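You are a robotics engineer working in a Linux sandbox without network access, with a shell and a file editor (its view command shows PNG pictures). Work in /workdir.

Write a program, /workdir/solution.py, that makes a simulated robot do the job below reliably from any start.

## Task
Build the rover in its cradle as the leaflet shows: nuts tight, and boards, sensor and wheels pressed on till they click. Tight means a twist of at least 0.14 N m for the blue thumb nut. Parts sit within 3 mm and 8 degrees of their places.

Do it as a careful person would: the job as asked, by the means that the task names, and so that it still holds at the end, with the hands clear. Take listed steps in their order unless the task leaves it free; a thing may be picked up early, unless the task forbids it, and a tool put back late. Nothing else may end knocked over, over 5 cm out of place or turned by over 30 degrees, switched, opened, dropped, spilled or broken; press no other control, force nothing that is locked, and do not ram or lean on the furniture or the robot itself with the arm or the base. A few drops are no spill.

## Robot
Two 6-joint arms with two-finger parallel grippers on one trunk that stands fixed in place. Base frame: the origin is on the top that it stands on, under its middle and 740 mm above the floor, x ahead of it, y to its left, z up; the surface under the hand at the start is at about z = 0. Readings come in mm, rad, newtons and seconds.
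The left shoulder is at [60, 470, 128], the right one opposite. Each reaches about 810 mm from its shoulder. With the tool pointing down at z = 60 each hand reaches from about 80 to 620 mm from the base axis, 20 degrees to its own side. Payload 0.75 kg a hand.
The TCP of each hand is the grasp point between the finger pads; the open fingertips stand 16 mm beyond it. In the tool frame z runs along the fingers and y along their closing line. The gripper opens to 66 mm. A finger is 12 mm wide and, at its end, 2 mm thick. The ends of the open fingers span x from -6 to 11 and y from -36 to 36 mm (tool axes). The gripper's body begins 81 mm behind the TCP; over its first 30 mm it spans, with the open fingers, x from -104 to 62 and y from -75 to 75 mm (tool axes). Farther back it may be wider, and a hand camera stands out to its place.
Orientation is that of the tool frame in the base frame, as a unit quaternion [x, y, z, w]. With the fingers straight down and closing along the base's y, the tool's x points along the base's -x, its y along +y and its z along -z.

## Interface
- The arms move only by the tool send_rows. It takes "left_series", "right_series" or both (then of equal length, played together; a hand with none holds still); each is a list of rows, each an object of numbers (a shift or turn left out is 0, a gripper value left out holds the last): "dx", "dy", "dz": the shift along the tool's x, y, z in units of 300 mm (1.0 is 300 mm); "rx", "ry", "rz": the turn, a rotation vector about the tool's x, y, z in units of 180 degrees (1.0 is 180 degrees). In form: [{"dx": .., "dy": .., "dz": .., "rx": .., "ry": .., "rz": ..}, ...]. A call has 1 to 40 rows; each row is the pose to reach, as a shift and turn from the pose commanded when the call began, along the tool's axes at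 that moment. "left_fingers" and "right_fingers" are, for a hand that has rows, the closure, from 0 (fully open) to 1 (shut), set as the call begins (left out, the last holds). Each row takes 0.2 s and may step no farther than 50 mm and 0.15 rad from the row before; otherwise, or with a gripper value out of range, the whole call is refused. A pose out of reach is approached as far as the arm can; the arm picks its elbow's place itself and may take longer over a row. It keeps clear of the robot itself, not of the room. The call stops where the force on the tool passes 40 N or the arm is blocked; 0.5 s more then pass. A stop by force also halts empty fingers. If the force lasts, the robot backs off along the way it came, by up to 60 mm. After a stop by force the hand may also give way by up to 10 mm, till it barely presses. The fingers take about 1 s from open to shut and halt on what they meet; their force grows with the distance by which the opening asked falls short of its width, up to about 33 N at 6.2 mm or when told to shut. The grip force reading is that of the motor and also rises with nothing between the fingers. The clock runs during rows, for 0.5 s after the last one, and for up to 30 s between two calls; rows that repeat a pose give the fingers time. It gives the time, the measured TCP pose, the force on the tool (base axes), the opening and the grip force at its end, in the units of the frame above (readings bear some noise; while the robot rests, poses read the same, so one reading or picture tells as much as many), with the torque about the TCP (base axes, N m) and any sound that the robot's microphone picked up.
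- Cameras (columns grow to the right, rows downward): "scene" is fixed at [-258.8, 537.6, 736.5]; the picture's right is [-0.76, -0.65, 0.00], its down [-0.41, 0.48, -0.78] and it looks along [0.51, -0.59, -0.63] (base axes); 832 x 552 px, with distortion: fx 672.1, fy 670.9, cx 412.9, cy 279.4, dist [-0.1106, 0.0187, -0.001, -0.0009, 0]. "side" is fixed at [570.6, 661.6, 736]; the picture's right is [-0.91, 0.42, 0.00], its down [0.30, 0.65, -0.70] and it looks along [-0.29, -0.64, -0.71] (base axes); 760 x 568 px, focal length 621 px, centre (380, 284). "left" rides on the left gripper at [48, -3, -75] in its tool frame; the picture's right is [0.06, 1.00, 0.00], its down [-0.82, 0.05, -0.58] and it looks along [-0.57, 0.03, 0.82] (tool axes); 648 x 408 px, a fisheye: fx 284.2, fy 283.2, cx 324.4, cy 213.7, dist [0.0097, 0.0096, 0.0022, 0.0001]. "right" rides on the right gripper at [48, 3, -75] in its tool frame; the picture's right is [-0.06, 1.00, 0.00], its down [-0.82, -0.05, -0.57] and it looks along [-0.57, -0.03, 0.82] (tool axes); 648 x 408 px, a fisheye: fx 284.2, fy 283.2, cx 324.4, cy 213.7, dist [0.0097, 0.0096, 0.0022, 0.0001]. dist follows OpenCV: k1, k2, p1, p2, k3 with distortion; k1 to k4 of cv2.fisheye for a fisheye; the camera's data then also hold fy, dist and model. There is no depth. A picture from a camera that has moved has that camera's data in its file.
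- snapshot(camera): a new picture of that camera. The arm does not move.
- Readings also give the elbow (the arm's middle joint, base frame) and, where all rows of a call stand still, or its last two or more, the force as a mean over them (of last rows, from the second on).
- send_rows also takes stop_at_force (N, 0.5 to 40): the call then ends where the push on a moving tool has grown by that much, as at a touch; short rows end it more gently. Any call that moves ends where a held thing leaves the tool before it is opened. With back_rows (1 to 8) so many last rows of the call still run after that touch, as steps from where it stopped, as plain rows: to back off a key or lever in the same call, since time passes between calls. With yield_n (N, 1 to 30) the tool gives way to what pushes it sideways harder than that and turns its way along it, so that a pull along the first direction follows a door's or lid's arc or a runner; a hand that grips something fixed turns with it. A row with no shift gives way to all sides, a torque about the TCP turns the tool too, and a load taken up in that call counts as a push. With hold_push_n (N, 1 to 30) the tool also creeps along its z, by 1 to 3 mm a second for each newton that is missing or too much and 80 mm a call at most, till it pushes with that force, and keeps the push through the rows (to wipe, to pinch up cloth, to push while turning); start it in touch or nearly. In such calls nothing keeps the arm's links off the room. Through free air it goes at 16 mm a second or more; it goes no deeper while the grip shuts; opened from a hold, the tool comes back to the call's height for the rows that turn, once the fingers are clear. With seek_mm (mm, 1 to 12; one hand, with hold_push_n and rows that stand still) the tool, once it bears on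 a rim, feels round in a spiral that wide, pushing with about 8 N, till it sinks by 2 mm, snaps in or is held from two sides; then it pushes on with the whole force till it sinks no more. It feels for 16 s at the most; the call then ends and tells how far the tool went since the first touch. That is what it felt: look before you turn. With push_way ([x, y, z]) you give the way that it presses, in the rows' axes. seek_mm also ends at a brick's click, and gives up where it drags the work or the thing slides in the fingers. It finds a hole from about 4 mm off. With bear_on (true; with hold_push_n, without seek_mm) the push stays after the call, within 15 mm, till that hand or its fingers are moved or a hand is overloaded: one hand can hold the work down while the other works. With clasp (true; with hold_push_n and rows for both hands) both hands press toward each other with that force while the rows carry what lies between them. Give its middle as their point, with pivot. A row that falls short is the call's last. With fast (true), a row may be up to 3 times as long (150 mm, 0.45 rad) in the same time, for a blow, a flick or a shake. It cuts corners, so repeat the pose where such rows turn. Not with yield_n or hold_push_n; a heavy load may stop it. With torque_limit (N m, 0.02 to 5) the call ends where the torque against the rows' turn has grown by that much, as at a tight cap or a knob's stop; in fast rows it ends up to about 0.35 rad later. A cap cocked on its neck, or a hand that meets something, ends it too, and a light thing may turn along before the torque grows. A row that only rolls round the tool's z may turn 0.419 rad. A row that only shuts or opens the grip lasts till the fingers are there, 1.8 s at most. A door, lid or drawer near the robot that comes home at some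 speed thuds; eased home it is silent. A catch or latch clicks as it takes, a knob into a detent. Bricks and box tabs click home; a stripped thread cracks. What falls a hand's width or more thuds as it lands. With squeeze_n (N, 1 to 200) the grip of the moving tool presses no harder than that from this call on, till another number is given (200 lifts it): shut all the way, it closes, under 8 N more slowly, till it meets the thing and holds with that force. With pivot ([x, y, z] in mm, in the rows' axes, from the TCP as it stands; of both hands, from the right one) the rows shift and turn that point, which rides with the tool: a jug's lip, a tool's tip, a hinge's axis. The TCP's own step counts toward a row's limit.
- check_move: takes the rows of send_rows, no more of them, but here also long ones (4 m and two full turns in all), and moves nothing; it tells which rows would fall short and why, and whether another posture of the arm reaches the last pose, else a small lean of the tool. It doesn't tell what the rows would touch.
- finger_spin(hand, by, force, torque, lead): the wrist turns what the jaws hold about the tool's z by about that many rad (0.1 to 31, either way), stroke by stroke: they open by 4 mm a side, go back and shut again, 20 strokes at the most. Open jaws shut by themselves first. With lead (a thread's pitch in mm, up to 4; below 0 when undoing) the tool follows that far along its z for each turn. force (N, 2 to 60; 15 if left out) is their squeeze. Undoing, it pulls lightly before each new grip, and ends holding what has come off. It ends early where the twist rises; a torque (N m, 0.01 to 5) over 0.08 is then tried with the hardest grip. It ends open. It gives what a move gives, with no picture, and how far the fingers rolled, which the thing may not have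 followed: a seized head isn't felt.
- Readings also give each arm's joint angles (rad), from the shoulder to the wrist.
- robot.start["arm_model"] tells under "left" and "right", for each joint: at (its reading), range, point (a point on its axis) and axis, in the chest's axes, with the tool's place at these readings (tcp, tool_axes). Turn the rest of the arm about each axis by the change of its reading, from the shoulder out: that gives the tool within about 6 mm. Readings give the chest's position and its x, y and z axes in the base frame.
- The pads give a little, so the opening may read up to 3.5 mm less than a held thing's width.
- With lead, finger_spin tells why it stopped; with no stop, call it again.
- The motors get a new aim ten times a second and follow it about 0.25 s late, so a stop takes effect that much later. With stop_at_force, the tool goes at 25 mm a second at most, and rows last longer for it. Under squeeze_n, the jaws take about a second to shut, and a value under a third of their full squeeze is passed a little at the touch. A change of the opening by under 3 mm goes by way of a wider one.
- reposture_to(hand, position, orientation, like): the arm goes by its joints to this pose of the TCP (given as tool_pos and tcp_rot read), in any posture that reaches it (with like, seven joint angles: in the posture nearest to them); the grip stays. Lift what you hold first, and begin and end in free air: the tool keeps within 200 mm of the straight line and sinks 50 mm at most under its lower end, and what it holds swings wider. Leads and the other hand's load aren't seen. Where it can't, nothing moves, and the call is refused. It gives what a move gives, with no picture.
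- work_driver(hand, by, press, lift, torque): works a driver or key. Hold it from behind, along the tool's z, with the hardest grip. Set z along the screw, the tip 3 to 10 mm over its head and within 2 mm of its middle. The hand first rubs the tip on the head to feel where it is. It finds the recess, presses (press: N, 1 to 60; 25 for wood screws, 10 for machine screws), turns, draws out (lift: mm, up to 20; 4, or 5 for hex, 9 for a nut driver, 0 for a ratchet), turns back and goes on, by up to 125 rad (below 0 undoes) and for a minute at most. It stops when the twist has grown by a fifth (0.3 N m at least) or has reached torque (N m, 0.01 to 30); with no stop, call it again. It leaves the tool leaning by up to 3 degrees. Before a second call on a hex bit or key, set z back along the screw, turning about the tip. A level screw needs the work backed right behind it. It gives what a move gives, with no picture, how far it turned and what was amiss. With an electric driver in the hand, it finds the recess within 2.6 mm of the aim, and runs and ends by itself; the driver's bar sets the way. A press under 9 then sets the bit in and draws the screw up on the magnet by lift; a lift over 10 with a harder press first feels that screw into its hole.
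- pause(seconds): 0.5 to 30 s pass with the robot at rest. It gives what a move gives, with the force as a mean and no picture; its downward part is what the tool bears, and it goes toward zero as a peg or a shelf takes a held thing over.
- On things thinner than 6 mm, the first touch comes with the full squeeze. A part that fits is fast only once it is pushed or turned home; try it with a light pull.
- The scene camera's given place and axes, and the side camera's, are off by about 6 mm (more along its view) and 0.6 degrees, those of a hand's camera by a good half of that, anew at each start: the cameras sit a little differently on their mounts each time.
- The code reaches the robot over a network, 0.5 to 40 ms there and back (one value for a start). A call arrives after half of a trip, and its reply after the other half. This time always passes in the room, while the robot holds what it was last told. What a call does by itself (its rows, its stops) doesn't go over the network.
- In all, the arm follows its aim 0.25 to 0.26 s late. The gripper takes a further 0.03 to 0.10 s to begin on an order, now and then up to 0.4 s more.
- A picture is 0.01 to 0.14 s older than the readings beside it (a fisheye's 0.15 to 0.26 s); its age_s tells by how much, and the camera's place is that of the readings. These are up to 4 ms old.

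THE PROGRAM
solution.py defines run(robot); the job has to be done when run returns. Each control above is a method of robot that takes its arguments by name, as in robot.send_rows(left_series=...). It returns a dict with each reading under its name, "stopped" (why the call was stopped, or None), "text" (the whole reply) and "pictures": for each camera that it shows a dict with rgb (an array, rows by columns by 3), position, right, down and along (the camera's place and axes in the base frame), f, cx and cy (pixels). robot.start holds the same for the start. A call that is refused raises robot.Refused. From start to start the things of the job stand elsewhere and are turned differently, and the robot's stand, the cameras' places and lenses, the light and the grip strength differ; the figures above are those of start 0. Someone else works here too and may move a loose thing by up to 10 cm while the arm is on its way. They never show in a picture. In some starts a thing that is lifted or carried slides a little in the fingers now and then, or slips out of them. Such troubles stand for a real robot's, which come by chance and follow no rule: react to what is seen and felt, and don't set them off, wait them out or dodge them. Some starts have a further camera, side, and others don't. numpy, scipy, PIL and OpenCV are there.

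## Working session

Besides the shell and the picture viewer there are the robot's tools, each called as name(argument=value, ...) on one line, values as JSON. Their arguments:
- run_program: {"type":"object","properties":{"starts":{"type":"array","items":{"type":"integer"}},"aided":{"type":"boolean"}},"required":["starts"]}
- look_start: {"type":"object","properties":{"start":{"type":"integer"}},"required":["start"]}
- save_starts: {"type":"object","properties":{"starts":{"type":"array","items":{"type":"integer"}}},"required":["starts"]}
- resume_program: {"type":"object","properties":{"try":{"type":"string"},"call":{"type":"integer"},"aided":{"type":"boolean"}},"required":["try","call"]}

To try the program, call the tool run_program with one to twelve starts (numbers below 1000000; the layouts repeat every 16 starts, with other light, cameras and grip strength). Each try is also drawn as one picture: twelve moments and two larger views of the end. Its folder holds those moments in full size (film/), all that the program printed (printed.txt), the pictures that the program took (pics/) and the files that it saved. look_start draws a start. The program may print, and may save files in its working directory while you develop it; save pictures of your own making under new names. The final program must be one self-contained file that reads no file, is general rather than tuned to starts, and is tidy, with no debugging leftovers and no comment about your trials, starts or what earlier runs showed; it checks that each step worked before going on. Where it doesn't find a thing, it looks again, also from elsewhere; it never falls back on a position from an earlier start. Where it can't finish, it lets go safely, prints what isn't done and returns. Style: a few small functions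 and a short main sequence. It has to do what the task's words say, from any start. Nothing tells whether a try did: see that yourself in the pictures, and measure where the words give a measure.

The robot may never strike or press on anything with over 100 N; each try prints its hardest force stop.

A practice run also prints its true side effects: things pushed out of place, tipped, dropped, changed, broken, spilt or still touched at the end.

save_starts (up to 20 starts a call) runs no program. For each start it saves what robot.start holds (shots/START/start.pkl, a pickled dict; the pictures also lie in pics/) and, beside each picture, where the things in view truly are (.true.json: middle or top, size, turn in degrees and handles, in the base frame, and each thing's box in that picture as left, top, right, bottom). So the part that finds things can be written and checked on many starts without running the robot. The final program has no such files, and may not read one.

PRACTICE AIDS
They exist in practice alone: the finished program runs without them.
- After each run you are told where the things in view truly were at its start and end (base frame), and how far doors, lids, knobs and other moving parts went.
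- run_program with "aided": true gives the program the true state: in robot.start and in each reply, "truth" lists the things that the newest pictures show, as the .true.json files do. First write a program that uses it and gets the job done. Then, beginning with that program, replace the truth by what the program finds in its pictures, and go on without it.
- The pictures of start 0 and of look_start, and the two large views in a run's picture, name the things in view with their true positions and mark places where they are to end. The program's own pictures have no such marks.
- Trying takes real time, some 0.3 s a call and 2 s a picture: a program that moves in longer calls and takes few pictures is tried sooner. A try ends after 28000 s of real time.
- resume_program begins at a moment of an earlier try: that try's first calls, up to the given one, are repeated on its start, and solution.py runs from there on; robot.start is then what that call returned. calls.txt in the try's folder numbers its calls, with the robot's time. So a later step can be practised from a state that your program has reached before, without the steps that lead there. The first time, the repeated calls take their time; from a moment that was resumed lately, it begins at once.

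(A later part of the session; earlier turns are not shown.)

```bash
cd /workdir; d=$(ls -d runs/* | tail -1); echo $d; cat $d/log.txt | cut -c1-250
```

```text
runs/016_start3
Traceback (most recent call last):
  File "solution.py", line 4, in body
    b.prepare(); b.survey(); log('SAVE')
                 ~~~~~~~~^^
  File "/workdir/dev/rover.py", line 799, in survey
    taken = any(norm((other.pose - match.pose)[:2, 3]) < 20 for other in self.loose if other.pose is not None)
  File "/workdir/dev/rover.py", line 799, in <genexpr>
    taken = any(norm((other.pose - match.pose)[:2, 3]) < 20 for other in self.loose if other.pose is not None)
                      ~~~~~~~~~~~^~~~~~~~~~~~
TypeError: unsupported operand type(s) for -: 'float' and 'NoneType'
real 110 cpu 23
```

```bash
cd /workdir; ls dev dev/src runs; wc dev/src/*; cat solution.py; cat dev/build.sh
```

```text
dev:
__pycache__
build.sh
cal_a.py
cal_c.py
cal_c2.py
cal_f.py
cal_p.py
ch.pkl
dbg.py
lay.py
lib.py
m.png
m2.png
rover.py
src
t1.py
t2.py
tools.py
vis.py

dev/src:
1_geometry.py
2_view.py
3_parts.py
4_arm.py
5_bench.py
6_plan.py
7_skills.py

runs:
002_start1
003_start0
004_start10
005_start13
006_start13
007_start10
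007_start3
007_start7
008_start10
008_start3
008_start7
009_start7
010_start7
011_start7
012_start7
013_start0
013_start1
013_start10
013_start4
014_start10
015_start10
016_start3
  168   926  7180 dev/src/1_geometry.py
  183  1332 10822 dev/src/2_view.py
  157  1128  7761 dev/src/3_parts.py
  167  1137  9121 dev/src/4_arm.py
  131   822  6873 dev/src/5_bench.py
   62   407  3027 dev/src/6_plan.py
  124   519  4657 dev/src/7_skills.py
  992  6271 49441 total
import sys; sys.path.insert(0,'/workdir/dev')
from dbg import *
def body(b):
    b.prepare(); b.survey(); log('SAVE')
    for p in (b.leaflet,*b.loose): log(p.name,p.pose[:3,3])
    for p in list(b.loose)[:6]: fit_part(b,p)
def run(robot): session(robot,body)
#!/bin/sh
cd /workdir/dev; cat src/*.py > rover.py
```

```bash
cd /workdir; cat dev/src/1_geometry.py dev/src/2_view.py
```

```text
"""Builds the rover of the leaflet. Lengths are in mm, poses are 4 x 4 matrices."""
from dataclasses import dataclass
from functools import cached_property, lru_cache
from itertools import product

import cv2
import numpy as np
from scipy.optimize import least_squares
from scipy.spatial.transform import Rotation

inv, norm = np.linalg.inv, np.linalg.norm


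class Setback(Exception):
    """A step did not work out."""


# ---------------------------------------------------------------- poses

def pose(position=(0, 0, 0), rotvec=(0, 0, 0)):
    T = np.eye(4)
    T[:3, :3] = cv2.Rodrigues(np.array(rotvec, float))[0]
    T[:3, 3] = position
    return T


def shift(x=0, y=0, z=0):
    return pose((x, y, z))


def turn(x=0, y=0, z=0):
    """A rotation, given as a rotation vector in degrees."""
    return pose(rotvec=np.radians([x, y, z]))


def rotvec(T):
    return Rotation.from_matrix(T[:3, :3]).as_rotvec()


def apply(T, points):
    return np.asarray(points) @ T[:3, :3].T + T[:3, 3]


def difference(A, B):
    """Shift and rotation vector, in the outer axes, that take pose B to pose A."""
    return np.r_[A[:3, 3] - B[:3, 3], rotvec(A[:3, :3] @ B[:3, :3].T)]


def moved(T, step):
    out = pose(rotvec=step[3:]) @ T
    out[:3, 3] = T[:3, 3] + step[:3]
    return out


def unit(v):
    return v / (norm(v, axis=-1, keepdims=True) + 1e-12)


def doubt(mm, degrees, axes=np.eye(4)):
    """The information matrix of a pose that is known to so many mm and degrees in the given axes."""
    spread = np.r_[np.ones(3) * mm, np.ones(3) * np.radians(degrees)]
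    R = np.kron(np.eye(2), axes[:3, :3])
    return R @ np.diag(spread ** -2) @ R.T


# ---------------------------------------------------------------- shapes

COLOURS = {
    "table": (105, 125, 135), "red": (185, 40, 28), "black": (38, 34, 32), "wood": (185, 145, 90),
    "yellow": (185, 150, 20), "steel": (150, 145, 140), "white": (200, 195, 182), "blue": (25, 70, 140),
    "orange": (185, 80, 25), "green": (30, 105, 50), "purple": (75, 35, 110), "mint": (55, 145, 90),
    "hole": (45, 45, 45), "vague": (0, 0, 0)}
PALETTE = np.array(list(COLOURS.values()), np.float32)
VAGUE = len(COLOURS) - 1
OPPONENT = np.array([[.2, .2, .2], [.7, -.7, 0], [.4, .4, -.8]], np.float32)


def prism(colour, outline, low, high, axis=2, top=None):
    """A convex outline drawn out along an axis, tapering to another outline if one is given."""
    rings = [np.roll(np.c_[ring, np.full(len(ring), level)], axis + 1, axis=1)
             for ring, level in ((outline, low), (outline if top is None else top, high))]
    order = 1 if cv2.contourArea(np.float32(outline), True) > 0 else -1
    return list(COLOURS).index(colour), rings[0][::order], rings[1][::order]


def arc(a, b, radius, start=0, sweep=345, count=24):
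    angles = np.radians(np.linspace(start, start + sweep, count))
    return np.c_[a + radius * np.cos(angles), b + radius * np.sin(angles)]


def oblong(x0, x1, y0, y1, radius=0):
    (x0, x1), (y0, y1), r = sorted((x0, x1)), sorted((y0, y1)), radius
    corners = [(x1 - r, y1 - r), (x0 + r, y1 - r), (x0 + r, y0 + r), (x1 - r, y0 + r)]
    return np.vstack([arc(*c, r, 90 * k, 90, 4 if r else 1) for k, c in enumerate(corners)])


def box(colour, x0, x1, y0, y1, z0, z1, radius=0):
    return prism(colour, oblong(x0, x1, y0, y1, radius), z0, z1)


def bevelled(colour, wide, narrow, low, high, bevel):
    return [prism(colour, narrow, low, low + bevel, top=wide), prism(colour, wide, low + bevel, high - bevel),
            prism(colour, wide, high - bevel, high, top=narrow)]


def cushion(colour, x0, x1, half_width, height, radius):
    cut = .586 * radius
    return bevelled(colour, oblong(x0, x1, -half_width, half_width, radius),
                    oblong(x0 + cut, x1 - cut, cut - half_width, half_width - cut, radius - cut), 0, height, cut)


def rod(colour, a, b, radius, low, high, axis=2):
    return prism(colour, arc(a, b, radius * 1.005), low, high, axis)


class Shape:
    """A rigid set of coloured convex prisms, with sample points along their edges."""

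    def __init__(self, prisms, spacing=1.5):
        self.prisms = prisms
        self.colours = np.array([p[0] for p in prisms])
        planes, samples = [], []
        for index, (colour, low, high) in enumerate(prisms):
            up = unit(np.cross(low[1] - low[0], low[2] - low[1]))
            sides = unit(np.cross(np.roll(low, -1, 0) - low, high - low))
            planes.append(np.c_[np.vstack([sides, up, -up]), np.r_[(sides * low).sum(1), up @ high[0], -up @ low[0]]])
            ups = np.tile(up, (len(low), 1))
            start = np.vstack([low, high, low])
            run = np.vstack([np.roll(low, -1, 0), np.roll(high, -1, 0), high]) - start
            faces = np.c_[np.vstack([sides] * 3), np.vstack([-ups, ups, np.roll(sides, 1, 0)])]
            counts = (norm(run, axis=1) / spacing + .77).astype(int) * (colour != VAGUE)
            edge = np.repeat(np.arange(len(run)), counts)
            share = (np.arange(len(edge)) - (np.cumsum(counts) - counts)[edge] + .5) / counts[edge]
            samples.append(np.c_[start[edge] + run[edge] * share[:, None], unit(run[edge]), faces[edge],
                                 np.full(len(edge), index)])
        self.planes = planes
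        self.points, self.tangents, self.face_a, self.face_b, owner = np.split(np.vstack(samples), [3, 6, 9, 12], 1)
        self.owner = owner[:, 0].astype(int)
        corners = [np.vstack(p[1:]) for p in prisms]
        self.middles = np.array([(c.min(0) + c.max(0)) / 2 for c in corners])
        self.radii = np.array([norm(c - m, axis=1).max() for c, m in zip(corners, self.middles)])

    def joined(self, other, T):
        return Shape(self.prisms + [(colour, apply(T, low), apply(T, high)) for colour, low, high in other.prisms])

    def gap(self, T, points, most):
        """About how close the points come to the shape when it has pose T."""
        points = apply(inv(T), points)
        beside = norm(self.middles - np.clip(self.middles, points.min(0), points.max(0)), axis=1) - self.radii
        return min([most] + [(self.planes[k][:, :3] @ points.T - self.planes[k][:, 3:]).max(0).min()
                             for k in np.flatnonzero(beside < most)])

    def cast(self, T, eye, rays):
        """Depth and colour of what unit rays from the eye meet when the shape has pose T."""
        eye, rays = apply(inv(T), eye), rays @ T[:3, :3]
        depth, colour = np.full(len(rays), np.inf), np.zeros(len(rays), int)
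        offsets = self.middles - eye
        close = (offsets ** 2).sum(1) - np.maximum(rays @ offsets.T, 0) ** 2 < self.radii ** 2
        for index in np.flatnonzero(close.any(0)):
            which, planes = np.flatnonzero(close[:, index]), self.planes[index]
            slope = planes[:, :3] @ rays[which].T + 1e-12
            reach = (planes[:, 3] - planes[:, :3] @ eye)[:, None] / slope
            enter, leave = np.where(slope < 0, reach, 0).max(0), np.where(slope > 0, reach, np.inf).min(0)
            hit = (enter < leave) & (enter < depth[which])
            depth[which[hit]], colour[which[hit]] = enter[hit], self.colours[index]
        return depth, colour


# ---------------------------------------------------------------- pictures

SPOT_COLOURS = {    # least and most hue (from magenta on), saturation and value
    "red": ((15, .45, 60), (42, 1, 999)), "orange": ((43, .62, 60), (62, 1, 999)), "yellow": ((67, .62, 70), (92, 1, 999)),
    "green": ((125, .35, 35), (195, 1, 999)), "blue": ((228, .52, 45), (262, 1, 999)), "purple": ((282, .3, 35), (335, 1, 999)),
    "white": ((0, 0, 105), (150, .3, 999)), "black": ((0, 0, 0), (360, .45, 72))}


def tint(rgb):
    """Colour coordinates in which shading counts little."""
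    level = rgb.mean(-1, keepdims=True) + 20
    return np.concatenate([rgb @ OPPONENT[1:].T / level, .5 * np.log(level)], -1)


@dataclass
class Match:
    pose: np.ndarray
    score: float
    information: np.ndarray = None


def best(matches):
    return max(matches, key=lambda match: match.score, default=Match(None, 0))


class View:
    """A picture of a hand camera, with the camera's pose and the things (shape, pose) that may block the sight."""

    def __init__(self, picture, camera, blinds=()):
        self.picture, self.camera, self.eye, self.blinds = picture, camera, camera[:3, 3], list(blinds)
        self.rgb = cv2.GaussianBlur(np.ascontiguousarray(picture["rgb"], np.float32), (0, 0), .6)
        self.features = self.rgb @ OPPONENT.T
        self.focal = np.array([picture["f"], picture["fy"]])
        self.centre = np.array([picture["cx"], picture["cy"]])
        self.lens = np.r_[picture["dist"][::-1], 1]

    def project(self, points):
        points = (points - self.eye) @ self.camera[:3, :3]
        radius = norm(points[..., :2], axis=-1, keepdims=True) + 1e-9
        angle = np.arctan2(radius, points[..., 2:])
        return self.centre + self.focal * points[..., :2] * angle * np.polyval(self.lens, angle ** 2) / radius

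    def rays(self, pixels):
        flat = (pixels - self.centre) / self.focal
        angle = radius = norm(flat, axis=-1, keepdims=True) + 1e-9
        for _ in range(5):
            angle = radius / np.polyval(self.lens, angle ** 2)
        return np.concatenate([flat * np.sin(angle) / radius, np.cos(angle)], -1) @ self.camera[:3, :3].T

    def shows(self, pixels, margin=4):
        inside = ((pixels > margin) & (pixels < np.array(self.rgb.shape[1::-1]) - margin)).all(-1)
        return inside & (norm((pixels - self.centre) / self.focal, axis=-1) < 1.08)

    def cast(self, scene, pixels):
        rays = self.rays(pixels)
        depths, colours = map(np.array, zip(*[shape.cast(T, self.eye, rays) for shape, T in [*scene, *self.blinds]]))
        return depths.min(0), colours[depths.argmin(0), np.arange(len(rays))]

    def outline(self, shape, T, others):
        """The shape's visible colour edges: points, pixels, outward normals and expected colour steps."""
        sight = shape.points - apply(inv(T), self.eye)
        which = np.flatnonzero((sight * shape.face_a).sum(1) * (sight * shape.face_b).sum(1) < 0)
        which = which[self.shows(self.project(apply(T, shape.points[which])))]
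        points = apply(T, shape.points[which])
        pixels = self.project(points)
        along = self.project(points + .1 * shape.tangents[which] @ T[:3, :3].T) - pixels
        normals = unit(along[:, ::-1] * [1, -1])
        outward = self.project(points + .1 * (shape.face_a + shape.face_b)[which] @ T[:3, :3].T) - pixels
        normals *= np.sign((normals * outward).sum(1))[:, None]
        depth, colour = self.cast([(shape, T), *others], np.vstack([pixels + k * normals for k in (0, -1.2, 1.2, 3)]))
        (_, inner, outer, beyond), own = colour.reshape(4, len(which)), shape.colours[shape.owner[which]]
        keep = (depth[:len(which)] > norm(points - self.eye, axis=1) - .5) & (inner == own)
        keep &= (outer != own) & (beyond != own) & (outer != VAGUE) & (beyond != VAGUE)
        return points[keep], pixels[keep], normals[keep], unit((PALETTE[outer] - PALETTE[own])[keep] @ OPPONENT.T)

    def edge_offsets(self, pixels, normals, steps, reach):
        """How far along each normal the expected colour step lies, and how clear it is (0 to 1)."""
        offsets = np.arange(-reach - 2, reach + 3)
        line = pixels[:, None] + offsets[:, None] * normals[:, None]
        across = (normals[:, ::-1] * [1, -1])[:, None]
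        profile = sum(cv2.remap(self.features, (line + k * across).astype(np.float32), None, cv2.INTER_CUBIC,
                                borderMode=cv2.BORDER_REPLICATE) for k in (-1, 0, 1)) / 3
        gradient = profile[:, 2:] - profile[:, :-2]
        size = norm(gradient, axis=2)
        before, here, after = size[:, :-2], size[:, 1:-1], size[:, 2:]
        agreement = (gradient[:, 1:-1] * steps[:, None]).sum(2) / (here + 1e-6)
        clarity = np.clip((agreement - .3) / .4, 0, 1) * here ** 2 / (here ** 2 + 100)
        clarity *= (here >= before) & (here > after) & (here > 4)
        peak = np.arange(len(pixels)), (clarity * here ** .3 * (1 - .5 * (offsets[2:-2] / (reach + 1)) ** 2)).argmax(1)
        fraction = (before - after)[peak] / (2 * (before - 2 * here + after)[peak] - 1e-6)
        return offsets[2:-2][peak[1]] + np.clip(fraction, -.5, .5), clarity[peak]

    def sensitivity(self, points, T, normals):
        """Pixels that edge points move along their normals for each of the six motions of pose T."""
        pixels = self.project(points)
        slope = np.stack([((self.project(points + d) - pixels) * normals).sum(1) * 100 for d in np.eye(3) / 100], 1)
        return np.c_[slope, np.cross(points - T[:3, 3], slope)]

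    def fit(self, shape, guess, prior, others=(), widest=12, start=None):
        """Pull the shape onto the picture's edges, looking as many pixels around as widest says."""
        T = guess if start is None else start
        for reach in [r for r in (24, 16, 12, 8, 5, 3, 2) if r <= widest]:
            points, pixels, normals, steps = self.outline(shape, T, others)
            if len(points) < 10:
                return Match(guess, 0)
            offsets, clarity = self.edge_offsets(pixels, normals, steps, reach)
            J, step = self.sensitivity(points, T, normals), np.zeros(6)
            pull = prior @ difference(guess, T)
            for scale in np.geomspace(reach * .7, max(reach * .15, .45), 6):
                weight = clarity / (1 + ((offsets - J @ step) / scale / 1.5) ** 2) ** 2 / (2 * scale) ** 2
                information = J.T @ (J * weight[:, None])
                step = np.linalg.solve(information + prior, J.T @ (weight * offsets) + pull)
            T = moved(T, step)
        return Match(T, np.mean((abs(offsets - J @ step) < 1) & (clarity > .2)), information)

    @cached_property
    def balanced(self):
        """The picture with its colours scaled so that the table has its usual one."""
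        pixels = self.rgb[:170:3, 170:-170:3].reshape(-1, 3)
        table = pixels[(pixels[:, 0] < pixels[:, 1]) & (pixels[:, 0] > 45)]
        return self.rgb * PALETTE[0] / np.median(np.vstack([table, PALETTE[0]]), 0)

    def ground(self, pixel, height):
        ray = self.rays(pixel)
        return self.eye + ray * (height - self.eye[2]) / min(ray[2], -.01)

    def patches(self, colour):
        """Middle and area, in pixels, of each patch of this colour."""
        hsv = cv2.cvtColor(self.balanced, cv2.COLOR_RGB2HSV)
        hsv[..., 0] = (hsv[..., 0] + 30) % 360
        mask = cv2.inRange(hsv, *SPOT_COLOURS[colour])
        count, labels = cv2.connectedComponents(cv2.dilate(mask, np.ones((4, 4))))
        areas, *sums = (np.bincount(labels[rows, columns], weights, count) for weights in (None, columns, rows))
        return [(np.array(total) / area, area) for area, *total in zip(areas, *sums) if area > 20]

    def likeness(self, part, T, others, patch=None):
        """How well the picture agrees with the part at pose T, or moved from there onto a patch of its colour."""
        corners = self.project(apply(T, part.shape.points[::5]))
        low, high = np.clip([corners.min(0) - 6, corners.max(0) + 6], 0, self.rgb.shape[1::-1]).astype(int)
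        step = int(np.prod(high - low) ** .5 / 30) + 1
        grid = np.mgrid[low[0] - step:high[0] + 2 * step:step, low[1] - step:high[1] + 2 * step:step].T
        pixels = grid.reshape(-1, 2)
        depth, colour = part.shape.cast(T, self.eye, self.rays(pixels))
        near = cv2.dilate(np.isfinite(depth).astype(np.uint8).reshape(grid.shape[:2]), np.ones((5, 5))).ravel() > 0
        if patch:
            own = pixels[colour == list(COLOURS).index(part.colour)]
            if not .25 * len(own) < patch[1] / step ** 2 < 2 * len(own):
                return Match(T, 0)
            height = apply(T, part.shape.points).mean(0)[2]
            T = pose(self.ground(patch[0], height) - self.ground(own.mean(0), height)) @ T
            pixels = pixels + (patch[0] - own.mean(0)).round().astype(int)
        seen = near & (colour != VAGUE) & self.shows(pixels)
        seen[seen] = self.cast(others, pixels[seen])[0] >= depth[seen]
        if len(set(colour[seen])) < 2:
            return Match(T, 0)
        real, ideal = (unit((t - t.mean(0)).ravel()) for t in (tint(self.balanced[pixels[seen, 1], pixels[seen, 0]]),
                                                               tint(PALETTE[colour[seen]])))
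        return Match(T, real @ ideal * (seen.sum() / (near & (colour != VAGUE)).sum()) ** .3)

    def refine(self, part, guesses, others, prior):
        """The best of the likeliest guesses, each fitted to the edges and judged by both edges and colours."""
        matches = []
        for guess in sorted(guesses, key=lambda guess: -guess.score)[:4]:
            if guess.score > .4:
                match = self.fit(part.shape, guess.pose, prior, others, min(part.shape.radii.max() / 5 + 3, 24))
                match.score = self.likeness(part, match.pose, others).score * match.score ** .5
                matches.append(match)
        return best(matches)

    def find(self, part, others=(), prior=doubt((8, 8, 1.5), (.5, .5, 10))):
        """Matches of the part, lying on the table, to each patch of its colour."""
        middle = part.shape.points.mean(0)
        for patch in self.patches(part.colour):
            spot = self.ground(patch[0], 10)
            size = patch[1] ** .5 * norm(spot - self.eye) / self.focal[0] / part.shape.radii.max()
            if .2 < size < 2.5 and norm(spot - self.eye) < 520:
                poses = [turn(z=yaw) @ rest for rest in part.rests for yaw in ROUND
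                         if yaw < 360 / len(part.turns) or abs(rest[2, 2]) < .5]
                poses = [pose(self.ground(patch[0], apply(T, middle)[2]) - apply(T, middle)) @ T for T in poses]
                yield self.refine(part, [self.likeness(part, T, (), patch) for T in poses], others, prior)
```

```bash
cd /workdir; cat dev/src/3_parts.py dev/src/4_arm.py
```

```text
# ---------------------------------------------------------------- the kit

SIDES = (-1, 1)
DOWN = turn(y=180)
PLATE_HEIGHT = 35.4
MIDDLE = 11.65
STUDS = (MIDDLE - 58, MIDDLE + 58)
POSTS = list(product((-31, 31), (-16, 16)))
ROUND = range(0, 360, 15)


@dataclass(eq=False)
class Part:
    """A part's frame has its origin in the middle of its underside; it goes into its seat along -z."""
    name: str
    shape: Shape
    colour: str                  # what it is spotted by
    seat: np.ndarray = None      # its place on the chassis
    travel: float = 0            # from the first touch to the seat
    handle: tuple = (0, 0, 0)    # where the fingers hold it, closing along y
    width: float = 0
    pitches: tuple = (0, -10, 10, -20, 20, -30, -40)
    turns: tuple = (0,)          # turns about z that leave it the same
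    rests: tuple = (np.eye(4),)  # the ways it can lie on the table
    pose: np.ndarray = None      # where it was last seen

    def grips(self):
        flips = (0,) if 180 in self.turns else (0, 180)
        return [shift(*self.handle) @ turn(z=flip) @ turn(y=pitch) @ DOWN @ shift(-3, 0, -12)
                for pitch in self.pitches for flip in flips]


def pocket(x0, x1, y0, y1, height, wall=2.4):
    y0, y1 = sorted((y0, y1))
    section = np.array([(wall, 0), (0, 0), (0, height - 1.7), (1.15, height), (wall, height)])
    return ([prism("black", section * [s, 1] + [y, 0], x0 - wall, x1 + wall, 0) for s, y in zip(SIDES, (y0, y1))] +
            [prism("black", (section * [s, 1] + [x, 0])[:, ::-1], y0 - wall, y1 + wall, 1)
             for s, x in zip(SIDES, (x0, x1))])


def chassis():
    outline = np.vstack([[(-63.5, 55), (-86.5, 33.9), (-86.5, -33.9), (-63.5, -55)],
                         arc(80.7, -49.2, 5.8, -90, 90, 5), arc(80.7, 49.2, 5.8, 0, 90, 5)])
    prisms = [prism("red", outline, -4.3, 0), *pocket(-81.85, -63.1, -23.35, 23.35, 4.5),
              *pocket(-22.95, 46.25, -17.6, 17.6, 5.6)]
    for s, x in zip(SIDES, STUDS):
        prisms += [*pocket(6.05, 72.25, s * 32.9, s * 52.2, 6.6, 2.6), box("black", 61.8, 73.9, s * 28.8, s * 31.2, 0, 15.4),
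                   rod("vague", x, 0, 2.2, 0, 28.6), rod("steel", x, 0, 2.5, 28.6, 36.5)]
    return Part("chassis", Shape(prisms, 2), "red", rests=(shift(z=PLATE_HEIGHT),))


def motor(side):
    can = np.vstack([arc(0, 11.25, 10, start, 97, 6) for start in (41.5, 221.5)])
    shape = Shape([*cushion("yellow", -4.8, 32.5, 9.3, 22.5, 2.5), prism("yellow", oblong(-7.9, 7.9, 1.25, 21.25, 1), -12, -4.8, 0),
                   prism("steel", can, -28.3, -12, 0), prism("black", can, -33, -28.3, 0),
                   rod("white", 11.25, 21.1, 2.4, *sorted((side * 9.3, side * 23.4)), 1)], 1)
    return Part(f"{hand_of(side)} motor", shape, "yellow", shift(39.4, side * 42.55), 6.6, (6, 0, 14), 18.6)


def battery():
    shape = Shape([*cushion("blue", -34, 34, 17, 18, 5), box("white", -25.7, 25.7, -11.3, 11.3, 17.9, 18.1)], 1.2)
    return Part("battery", shape, "blue", shift(MIDDLE), 5.6, (0, 0, 12), 34, turns=(0, 180))


def sleeve(name, x):
    shape = Shape([rod("white", 0, 0, 6.3, 0, 22.6), rod("hole", 0, 0, 2.7, 22.5, 22.62)], .8)
    return Part(name, shape, "white", shift(x), 36.6, (0, 0, 14), 12.6, turns=ROUND)


def deck():
    shape = Shape([box("white", -70, 70, -28, 28, 0, 5, 7.4), box("white", 28, 58, -52, 52, 0, 5, 4),
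                   *[rod("hole", s * 58, 0, 2.9, 4.9, 5.02) for s in SIDES],
                   *[rod("black", *at, 3.4, 5, 9) for at in POSTS], *[rod("black", *at, 1.36, 9, 13.5) for at in POSTS]])
    return Part("deck", shape, "white", shift(MIDDLE, 0, 22.6), 14, (5, 0, 3.5), 56)


def nut(name, x):
    shape = Shape([rod("blue", 0, 0, 11, 4, 13), rod("blue", 0, 0, 6.2, 0, 4), rod("black", 0, 0, 2.5, 12.9, 13.02)], .7)
    return Part(name, shape, "blue", shift(x, 0, 27.6), 9, (-3, 0, 8), 22, pitches=(0,), turns=ROUND)


def sensor():
    shape = Shape([box("orange", -8.9, 9, -22.9, 22.9, 0, 6.2), box("orange", 4.1, 9, -22.9, 22.9, 6.2, 27.9),
                   box("blue", 2.2, 4.1, -22.6, 22.6, 7.2, 27.4), *[rod("steel", s * 13.1, 17, 8, -9.2, 2.2, 0) for s in SIDES],
                   *[rod("vague", s * 13.1, 17, 7, -9.3, -9.2, 0) for s in SIDES]], 1)
    return Part("sensor", shape, "orange", shift(-72.5), 4.5, (6.5, 0, 14), 45.8)


def controller():
    shape = Shape([box("green", -36, 36, -27, 27, 0, 1.6, 2), box("steel", 22.2, 37.6, -7.1, 7.1, 1.6, 8.6),
                   *[box("black", -23.4, 23.4, s * 21.4, s * 27, 1.6, 10) for s in SIDES],
                   *[rod("table", *at, 1.77, 1.5, 1.62) for at in POSTS]], 1.2)
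    return Part("controller", shape, "green", shift(MIDDLE, 0, 31.6), 4.5, (0, 0, 6.5), 54)


def shield():
    shape = Shape([box("purple", -30, 30, -27, 27, 8.4, 10, 2), box("black", 7.5, 23.8, -7.9, 7.9, 10, 17.6),
                   *[box("mint", -11.85, 11.85, s * 19.4, s * 26.9, 10, 19.9) for s in SIDES],
                   *[box("vague", -23, 23, s * 22, s * 26, 0, 8.4) for s in SIDES],
                   *[rod("vague", -18, s * 6, 4, 10, 19) for s in SIDES]], 1.2)
    return Part("shield", shape, "purple", shift(MIDDLE, 0, 35.6), 6, (0, 0, 13), 54)


def wheel(side):
    shape = Shape([*bevelled("black", arc(0, 0, 28.15), arc(0, 0, 26.8), 0, 19.2, 1.5),
                   rod("yellow", 0, 0, 21.6, -.1, 0), rod("yellow", 0, 0, 21.6, 19.2, 19.3)])
    return Part(f"{hand_of(side)} wheel", shape, "black", shift(60.5, side * 57, 11.25) @ turn(x=-90 * side), 9,
                (-4, 0, 9.6), 56, pitches=(-90, -100, -80), turns=ROUND, rests=(shift(z=28) @ turn(x=90),))


def hand_of(side):
    return "left" if side > 0 else "right"


@lru_cache(None)
def fingers(opening):
    half = opening / 2
    return Shape([piece for s in SIDES for piece in (
        prism("black", oblong(-18.1, 16.5, s * (half + 4.9), s * (half + 26)), -29.6, 16.4,
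              top=oblong(-1.6, 8.4, s * (half + .4), s * (half + 2.3))),
        box("vague", -32, 24, s * (half + 4.9), s * (half + 36), -90, -29.6))], 1)


@lru_cache(None)
def hand_points(opening):
    """Points on the fingers, and on the rest of the hand."""
    body = [box("black", x0, x1, y0, y1, -111, -81) for x0, x1 in ((-104, -50), (0, 62)) for y0, y1 in ((-75, -25), (25, 75))]
    behind = [box("black", -125, 62, -25, 25, -150, -81), box("black", -35, 35, -35, 35, -235, -111)]
    solid = [(1, low, high) for _, low, high in fingers(opening).prisms]
    return Shape(solid, 3).points, Shape(body + behind, 12).points


def furniture():
    """The pole and the feet of the arms."""
    return Shape([rod("black", 0, 0, 53, 0, 50), prism("black", arc(0, 0, 42), 50, 100, top=arc(-5, 0, 33)),
                  prism("black", arc(-10, 0, 25), 100, 500, top=arc(-140, 0, 25)),
                  *[piece for s in SIDES for piece in (rod("black", 60, s * 470, 100, 0, 10),
                                                       rod("black", 60, s * 470, 62, 0, 90),
                                                       rod("black", 60, s * 470, 50, 90, 160))]], 50)


def cradle():
    return Shape([box("wood", -100, 100, -50, 50, -36, -29), box("wood", -58, 24, -77, 77, -36, -29),
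                  box("wood", -93, 93, -20, 20, -36, 0), *[box("wood", x, x + 14, -62, 62, -36, 2) for x in (-46, 9)]], 50)


def leaflet():
    return Part("leaflet", Shape([prism("white", np.array([(0, 0), (0, 8), (265, 180), (265, 172)]), -210, 210, 1)], 6), "white")


def kit():
    """The parts in the leaflet's order."""
    ends = list(zip(("front", "rear"), STUDS))
    return [*map(motor, SIDES), battery(), *[sleeve(f"{end} sleeve", x) for end, x in ends], deck(),
            *[nut(f"{end} nut", x) for end, x in ends], sensor(), controller(), shield(), *map(wheel, SIDES)]


# ---------------------------------------------------------------- arms

AXES = np.eye(3)[[2, 1, 1, 2, 1, 2]]
LINKS = np.array([(0, 0, 0), (0, 0, 0), (59.55, 0, 300), (0, 0, 300), (0, 0, 0), (0, 0, 199.75)])
LIMITS = np.array([(-2.9, -1.7, .25, -2.9, .15, -2.98), (2.9, 1.19, 3.0, 2.9, 2.15, 2.98)])
STIFFNESS = np.array([55, 200, 190, 48, 55, 12]) * 1000.    # N mm per rad
REACH = 603
MOUNTS = {"left": pose((48.4, -2.9, -74.3), (-.4903, -.4616, 1.4603)),
          "right": pose((47.8, 2.4, -75.7), (-.4694, -.4981, 1.575))}


class Arm:
    """One arm, steered by its joints. True angles are the readings plus offsets, which are found by calibration."""

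    def __init__(self, robot, side):
        self.robot, self.side, self.name = robot, side, hand_of(side)
        self.shoulder = np.array([60., 470 * side, 128])
        self.offsets, self.mount = np.zeros(6), MOUNTS[self.name]
        self.sense, self.sounds = np.zeros(6), ""
        self.part = self.hold = None

    def frames(self, angles):
        frames = [shift(*self.shoulder)]
        for link, axis, angle in zip(LINKS, AXES, angles):
            frames.append(frames[-1] @ pose(link, axis * angle))
        return frames[1:]

    def forward(self, angles):
        return self.frames(angles)[-1]

    def jacobian(self, angles):
        frames = np.array(self.frames(angles))
        axes = np.einsum("kij,kj->ki", frames[:, :3, :3], AXES)
        return np.c_[np.cross(axes, frames[-1, :3, 3] - frames[:, :3, 3]), axes].T

    def inverse(self, T):
        """Angles for a tool pose. Beyond the arm's reach, the tool leans about its tip."""
        tip = apply(T, (0, 0, 20))
        hand, span = apply(T, -LINKS[5]) - tip, self.shoulder - tip
        widest = np.arccos(np.clip((span @ span + hand @ hand - REACH ** 2) / (2 * norm(span) * norm(hand)), -1, 1))
        lean = max(np.arccos(unit(hand) @ unit(span)) - widest, 0)
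        T = pose(tip, unit(np.cross(hand, span)) * lean) @ pose(-tip) @ T
        wrist, upper, fore = apply(T, -LINKS[5]) - self.shoulder, norm(LINKS[2]), norm(LINKS[3])
        bend = np.arccos(np.clip((wrist @ wrist - upper ** 2 - fore ** 2) / (2 * upper * fore), -1, 1))
        kink, swing = np.arctan2(LINKS[2, 0], LINKS[2, 2]), np.arctan2(wrist[1], wrist[0])
        lift = np.arctan2(norm(wrist[:2]), wrist[2]) - np.arctan2(fore * np.sin(bend), upper + fore * np.cos(bend))
        rest = Rotation.from_euler("ZY", (swing, lift + bend)).inv() * Rotation.from_matrix(T[:3, :3])
        return np.r_[swing, lift - kink, bend + kink, rest.as_euler("ZYZ")]

    def allows(self, angles):
        return ((LIMITS[0] < angles - self.offsets) & (angles - self.offsets < LIMITS[1])).all()

    @property
    def tool(self):
        return self.forward(self.reading + self.offsets)

    @property
    def aim(self):
        return self.forward(self.aimed)

    def order(self, angles, sense):
        """The command that brings the joints to these angles against weight and friction, turning in that sense."""
        fore = 300 * np.sin(angles[1] + angles[2])
        sag = np.array([0, .043 * (306 * np.sin(angles[1] + .2) + fore), .036 * fore, 0, 0, 0])
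        friction = np.array([5, 0, 0, 4, 5, 8]) + [0, .65, .85, 0, 0, 0] * sag
        return angles - self.offsets + (friction * sense - sag) / 1000

    def take(self, reply):
        signs = 1 if self.side < 0 else [-1, 1, 1, -1, 1, -1]
        coarse = np.delete(reply[f"{self.name}_joint angles"], 2) * signs
        J, rest = self.jacobian(coarse)[:3], reply[f"{self.name}_tool_pos"] - self.forward(coarse)[:3, 3]
        self.reading = coarse + J.T @ np.linalg.solve(J @ J.T + 300 ** 2 * np.eye(3), rest)
        self.force, self.opening = np.array(reply[f"{self.name}_force"]), reply[f"{self.name}_grip_width"]
        self.reply = reply

    def restart(self, reply):
        """Take up a known command where the arm stands in free air."""
        position, quaternion = reply[f"{self.name}_tool_pos"], reply[f"{self.name}_tcp_rot"]
        self.aimed = self.command = self.inverse(pose(position, Rotation.from_quat(quaternion).as_rotvec()))
        self.repeat()

    def repeat(self):
        T = self.forward(self.command)
        self.take(self.robot.reposture_to(hand=self.name, position=T[:3, 3].tolist(),
                                          orientation=Rotation.from_matrix(T[:3, :3]).as_quat().tolist()))

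    def send(self, commands, **options):
        rows = [self.command]
        for command in commands:
            poses = [self.forward(q) for q in np.linspace(rows[-1], command, 5)]
            steps = np.array([difference(a, b) for a, b in zip(poses, poses[1:])])
            count = int(4 * max(norm(steps[:, :3], axis=1).max() / 42, norm(steps[:, 3:], axis=1).max() / .14)) + 1
            rows += list(np.linspace(rows[-1], command, count + 1)[1:])
        for first in range(1, len(rows), 40):
            steps = [inv(self.forward(self.command)) @ self.forward(q) for q in rows[first:first + 40]]
            series = [dict(zip(("dx", "dy", "dz", "rx", "ry", "rz"), np.r_[T[:3, 3] / 300, rotvec(T) / np.pi].tolist()))
                      for T in steps]
            self.take(self.robot.send_rows(**{f"{self.name}_series": series}, **options))
            self.command = rows[first + len(series) - 1]
            if self.reply["stopped"] or "out of reach" in self.reply["text"]:
                self.command, self.aimed = self.reading, self.reading + self.offsets
                raise Setback(f"the {self.name} arm was stopped")

    def leg(self, angles, rows=1):
        """Commands for a straight move of the joints from the last aim to a new one."""
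        start, self.aimed = self.aimed, angles
        self.sense = np.where(abs(angles - start) > .001, np.sign(angles - start), np.sign(self.sense) / 2)
        return [self.order(q, self.sense) for q in np.linspace(start, angles, rows + 1)[1:]]

    def line(self, T, step=20):
        """Commands for a straight move of the tool, in steps of so many mm."""
        start = self.aim
        change = difference(T, start)
        count = int(norm(change[:3]) / 20) + 1
        rows = int(norm(change[:3]) / count / step) + 1
        return [q for k in range(count) for q in self.leg(self.inverse(moved(start, change * (k + 1) / count)), rows)]

    def move(self, commands, **options):
        self.send(commands + self.leg(self.aimed, 2), **options)

    def approach(self, T, way):
        """Back off and come to T along the way with every joint running steadily, which repeats to a fraction of a mm."""
        far, near, end = (self.inverse(pose(-way * distance) @ T) for distance in (10, 5, 0))
        sense = np.where(abs(end - far) > .002, np.sign(end - far), (1, 1, 1, -1, -1, 1))
        run_up = near - sense * np.maximum(sense * (near - far), .008)
        back = self.line(pose(way * (way @ (T[:3, 3] - self.aim[:3, 3]) - 10)) @ self.aim)
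        self.move(back + self.leg(run_up) * 2 + self.leg(near, 5) + self.leg(end, 4))

    def open(self, opening):
        self.send([self.command] * 2, **{f"{self.name}_fingers": float(np.clip(1 - opening / 66, 0, 1))})

    def gaze(self, point, distance, pitch=0, roll=0, slant=0):
        """The tool pose that has the point in the free half of the camera's picture."""
        x, y, _ = point - self.shoulder
        axes = pose(point, (0, 0, np.arctan2(y, x))) @ turn(x=slant) @ turn(y=pitch) @ turn(z=roll) @ DOWN
        return axes @ pose(apply(turn(y=-18), (0, 0, -distance)) - self.mount[:3, 3])

    def look(self):
        picture = self.robot.snapshot(camera=self.name)["pictures"][self.name]
        return View(picture, self.tool @ self.mount, [(fingers(round(self.opening)), self.tool)])

    def find_fingers(self):
        """Place the camera on the hand by where the open fingers show in its picture."""
        view = self.look()
        view.blinds = []
        match = best(view.fit(fingers(66), self.tool, doubt(4, .35), (), 24, self.tool @ shift(x, y))
                     for x, y in product((-5, 0, 5), repeat=2))
        if match.score > .5:
            self.mount = inv(match.pose) @ view.camera

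    def nudge(self, way):
        """Joint steps for a mm along the way, by the fewest joints, so that the others stay stuck where they are."""
        J = self.jacobian(self.aimed)[:3] * ((0, 1, 0, 0, 0, 0) if abs(way[2]) > .7 else (0, 0, 0, 1, 1, 0))
        step = np.linalg.lstsq(J, way, rcond=None)[0]
        return step / (way @ J @ step)

    def press(self, force, shake=0, rows=12):
        """Build up a force on what the tool touches while the wrist shakes by so many rad, and ease off again."""
        here = self.reading + self.offsets
        load = self.jacobian(here)[:3].T @ force / STIFFNESS
        firm = self.order(here, np.clip(load / .01, -1, 1))
        self.send([firm + load * min(1, 1.5 * k / rows) + shake * np.array([0, 0, 0, np.cos(k), np.sin(k), 2 * np.sin(.6 * k)])
                   for k in range(1, rows + 1)] + [firm + load])
        self.aimed, self.sense = self.reading + self.offsets, np.sign(load) * (abs(load) > .01)
        self.move([])
```

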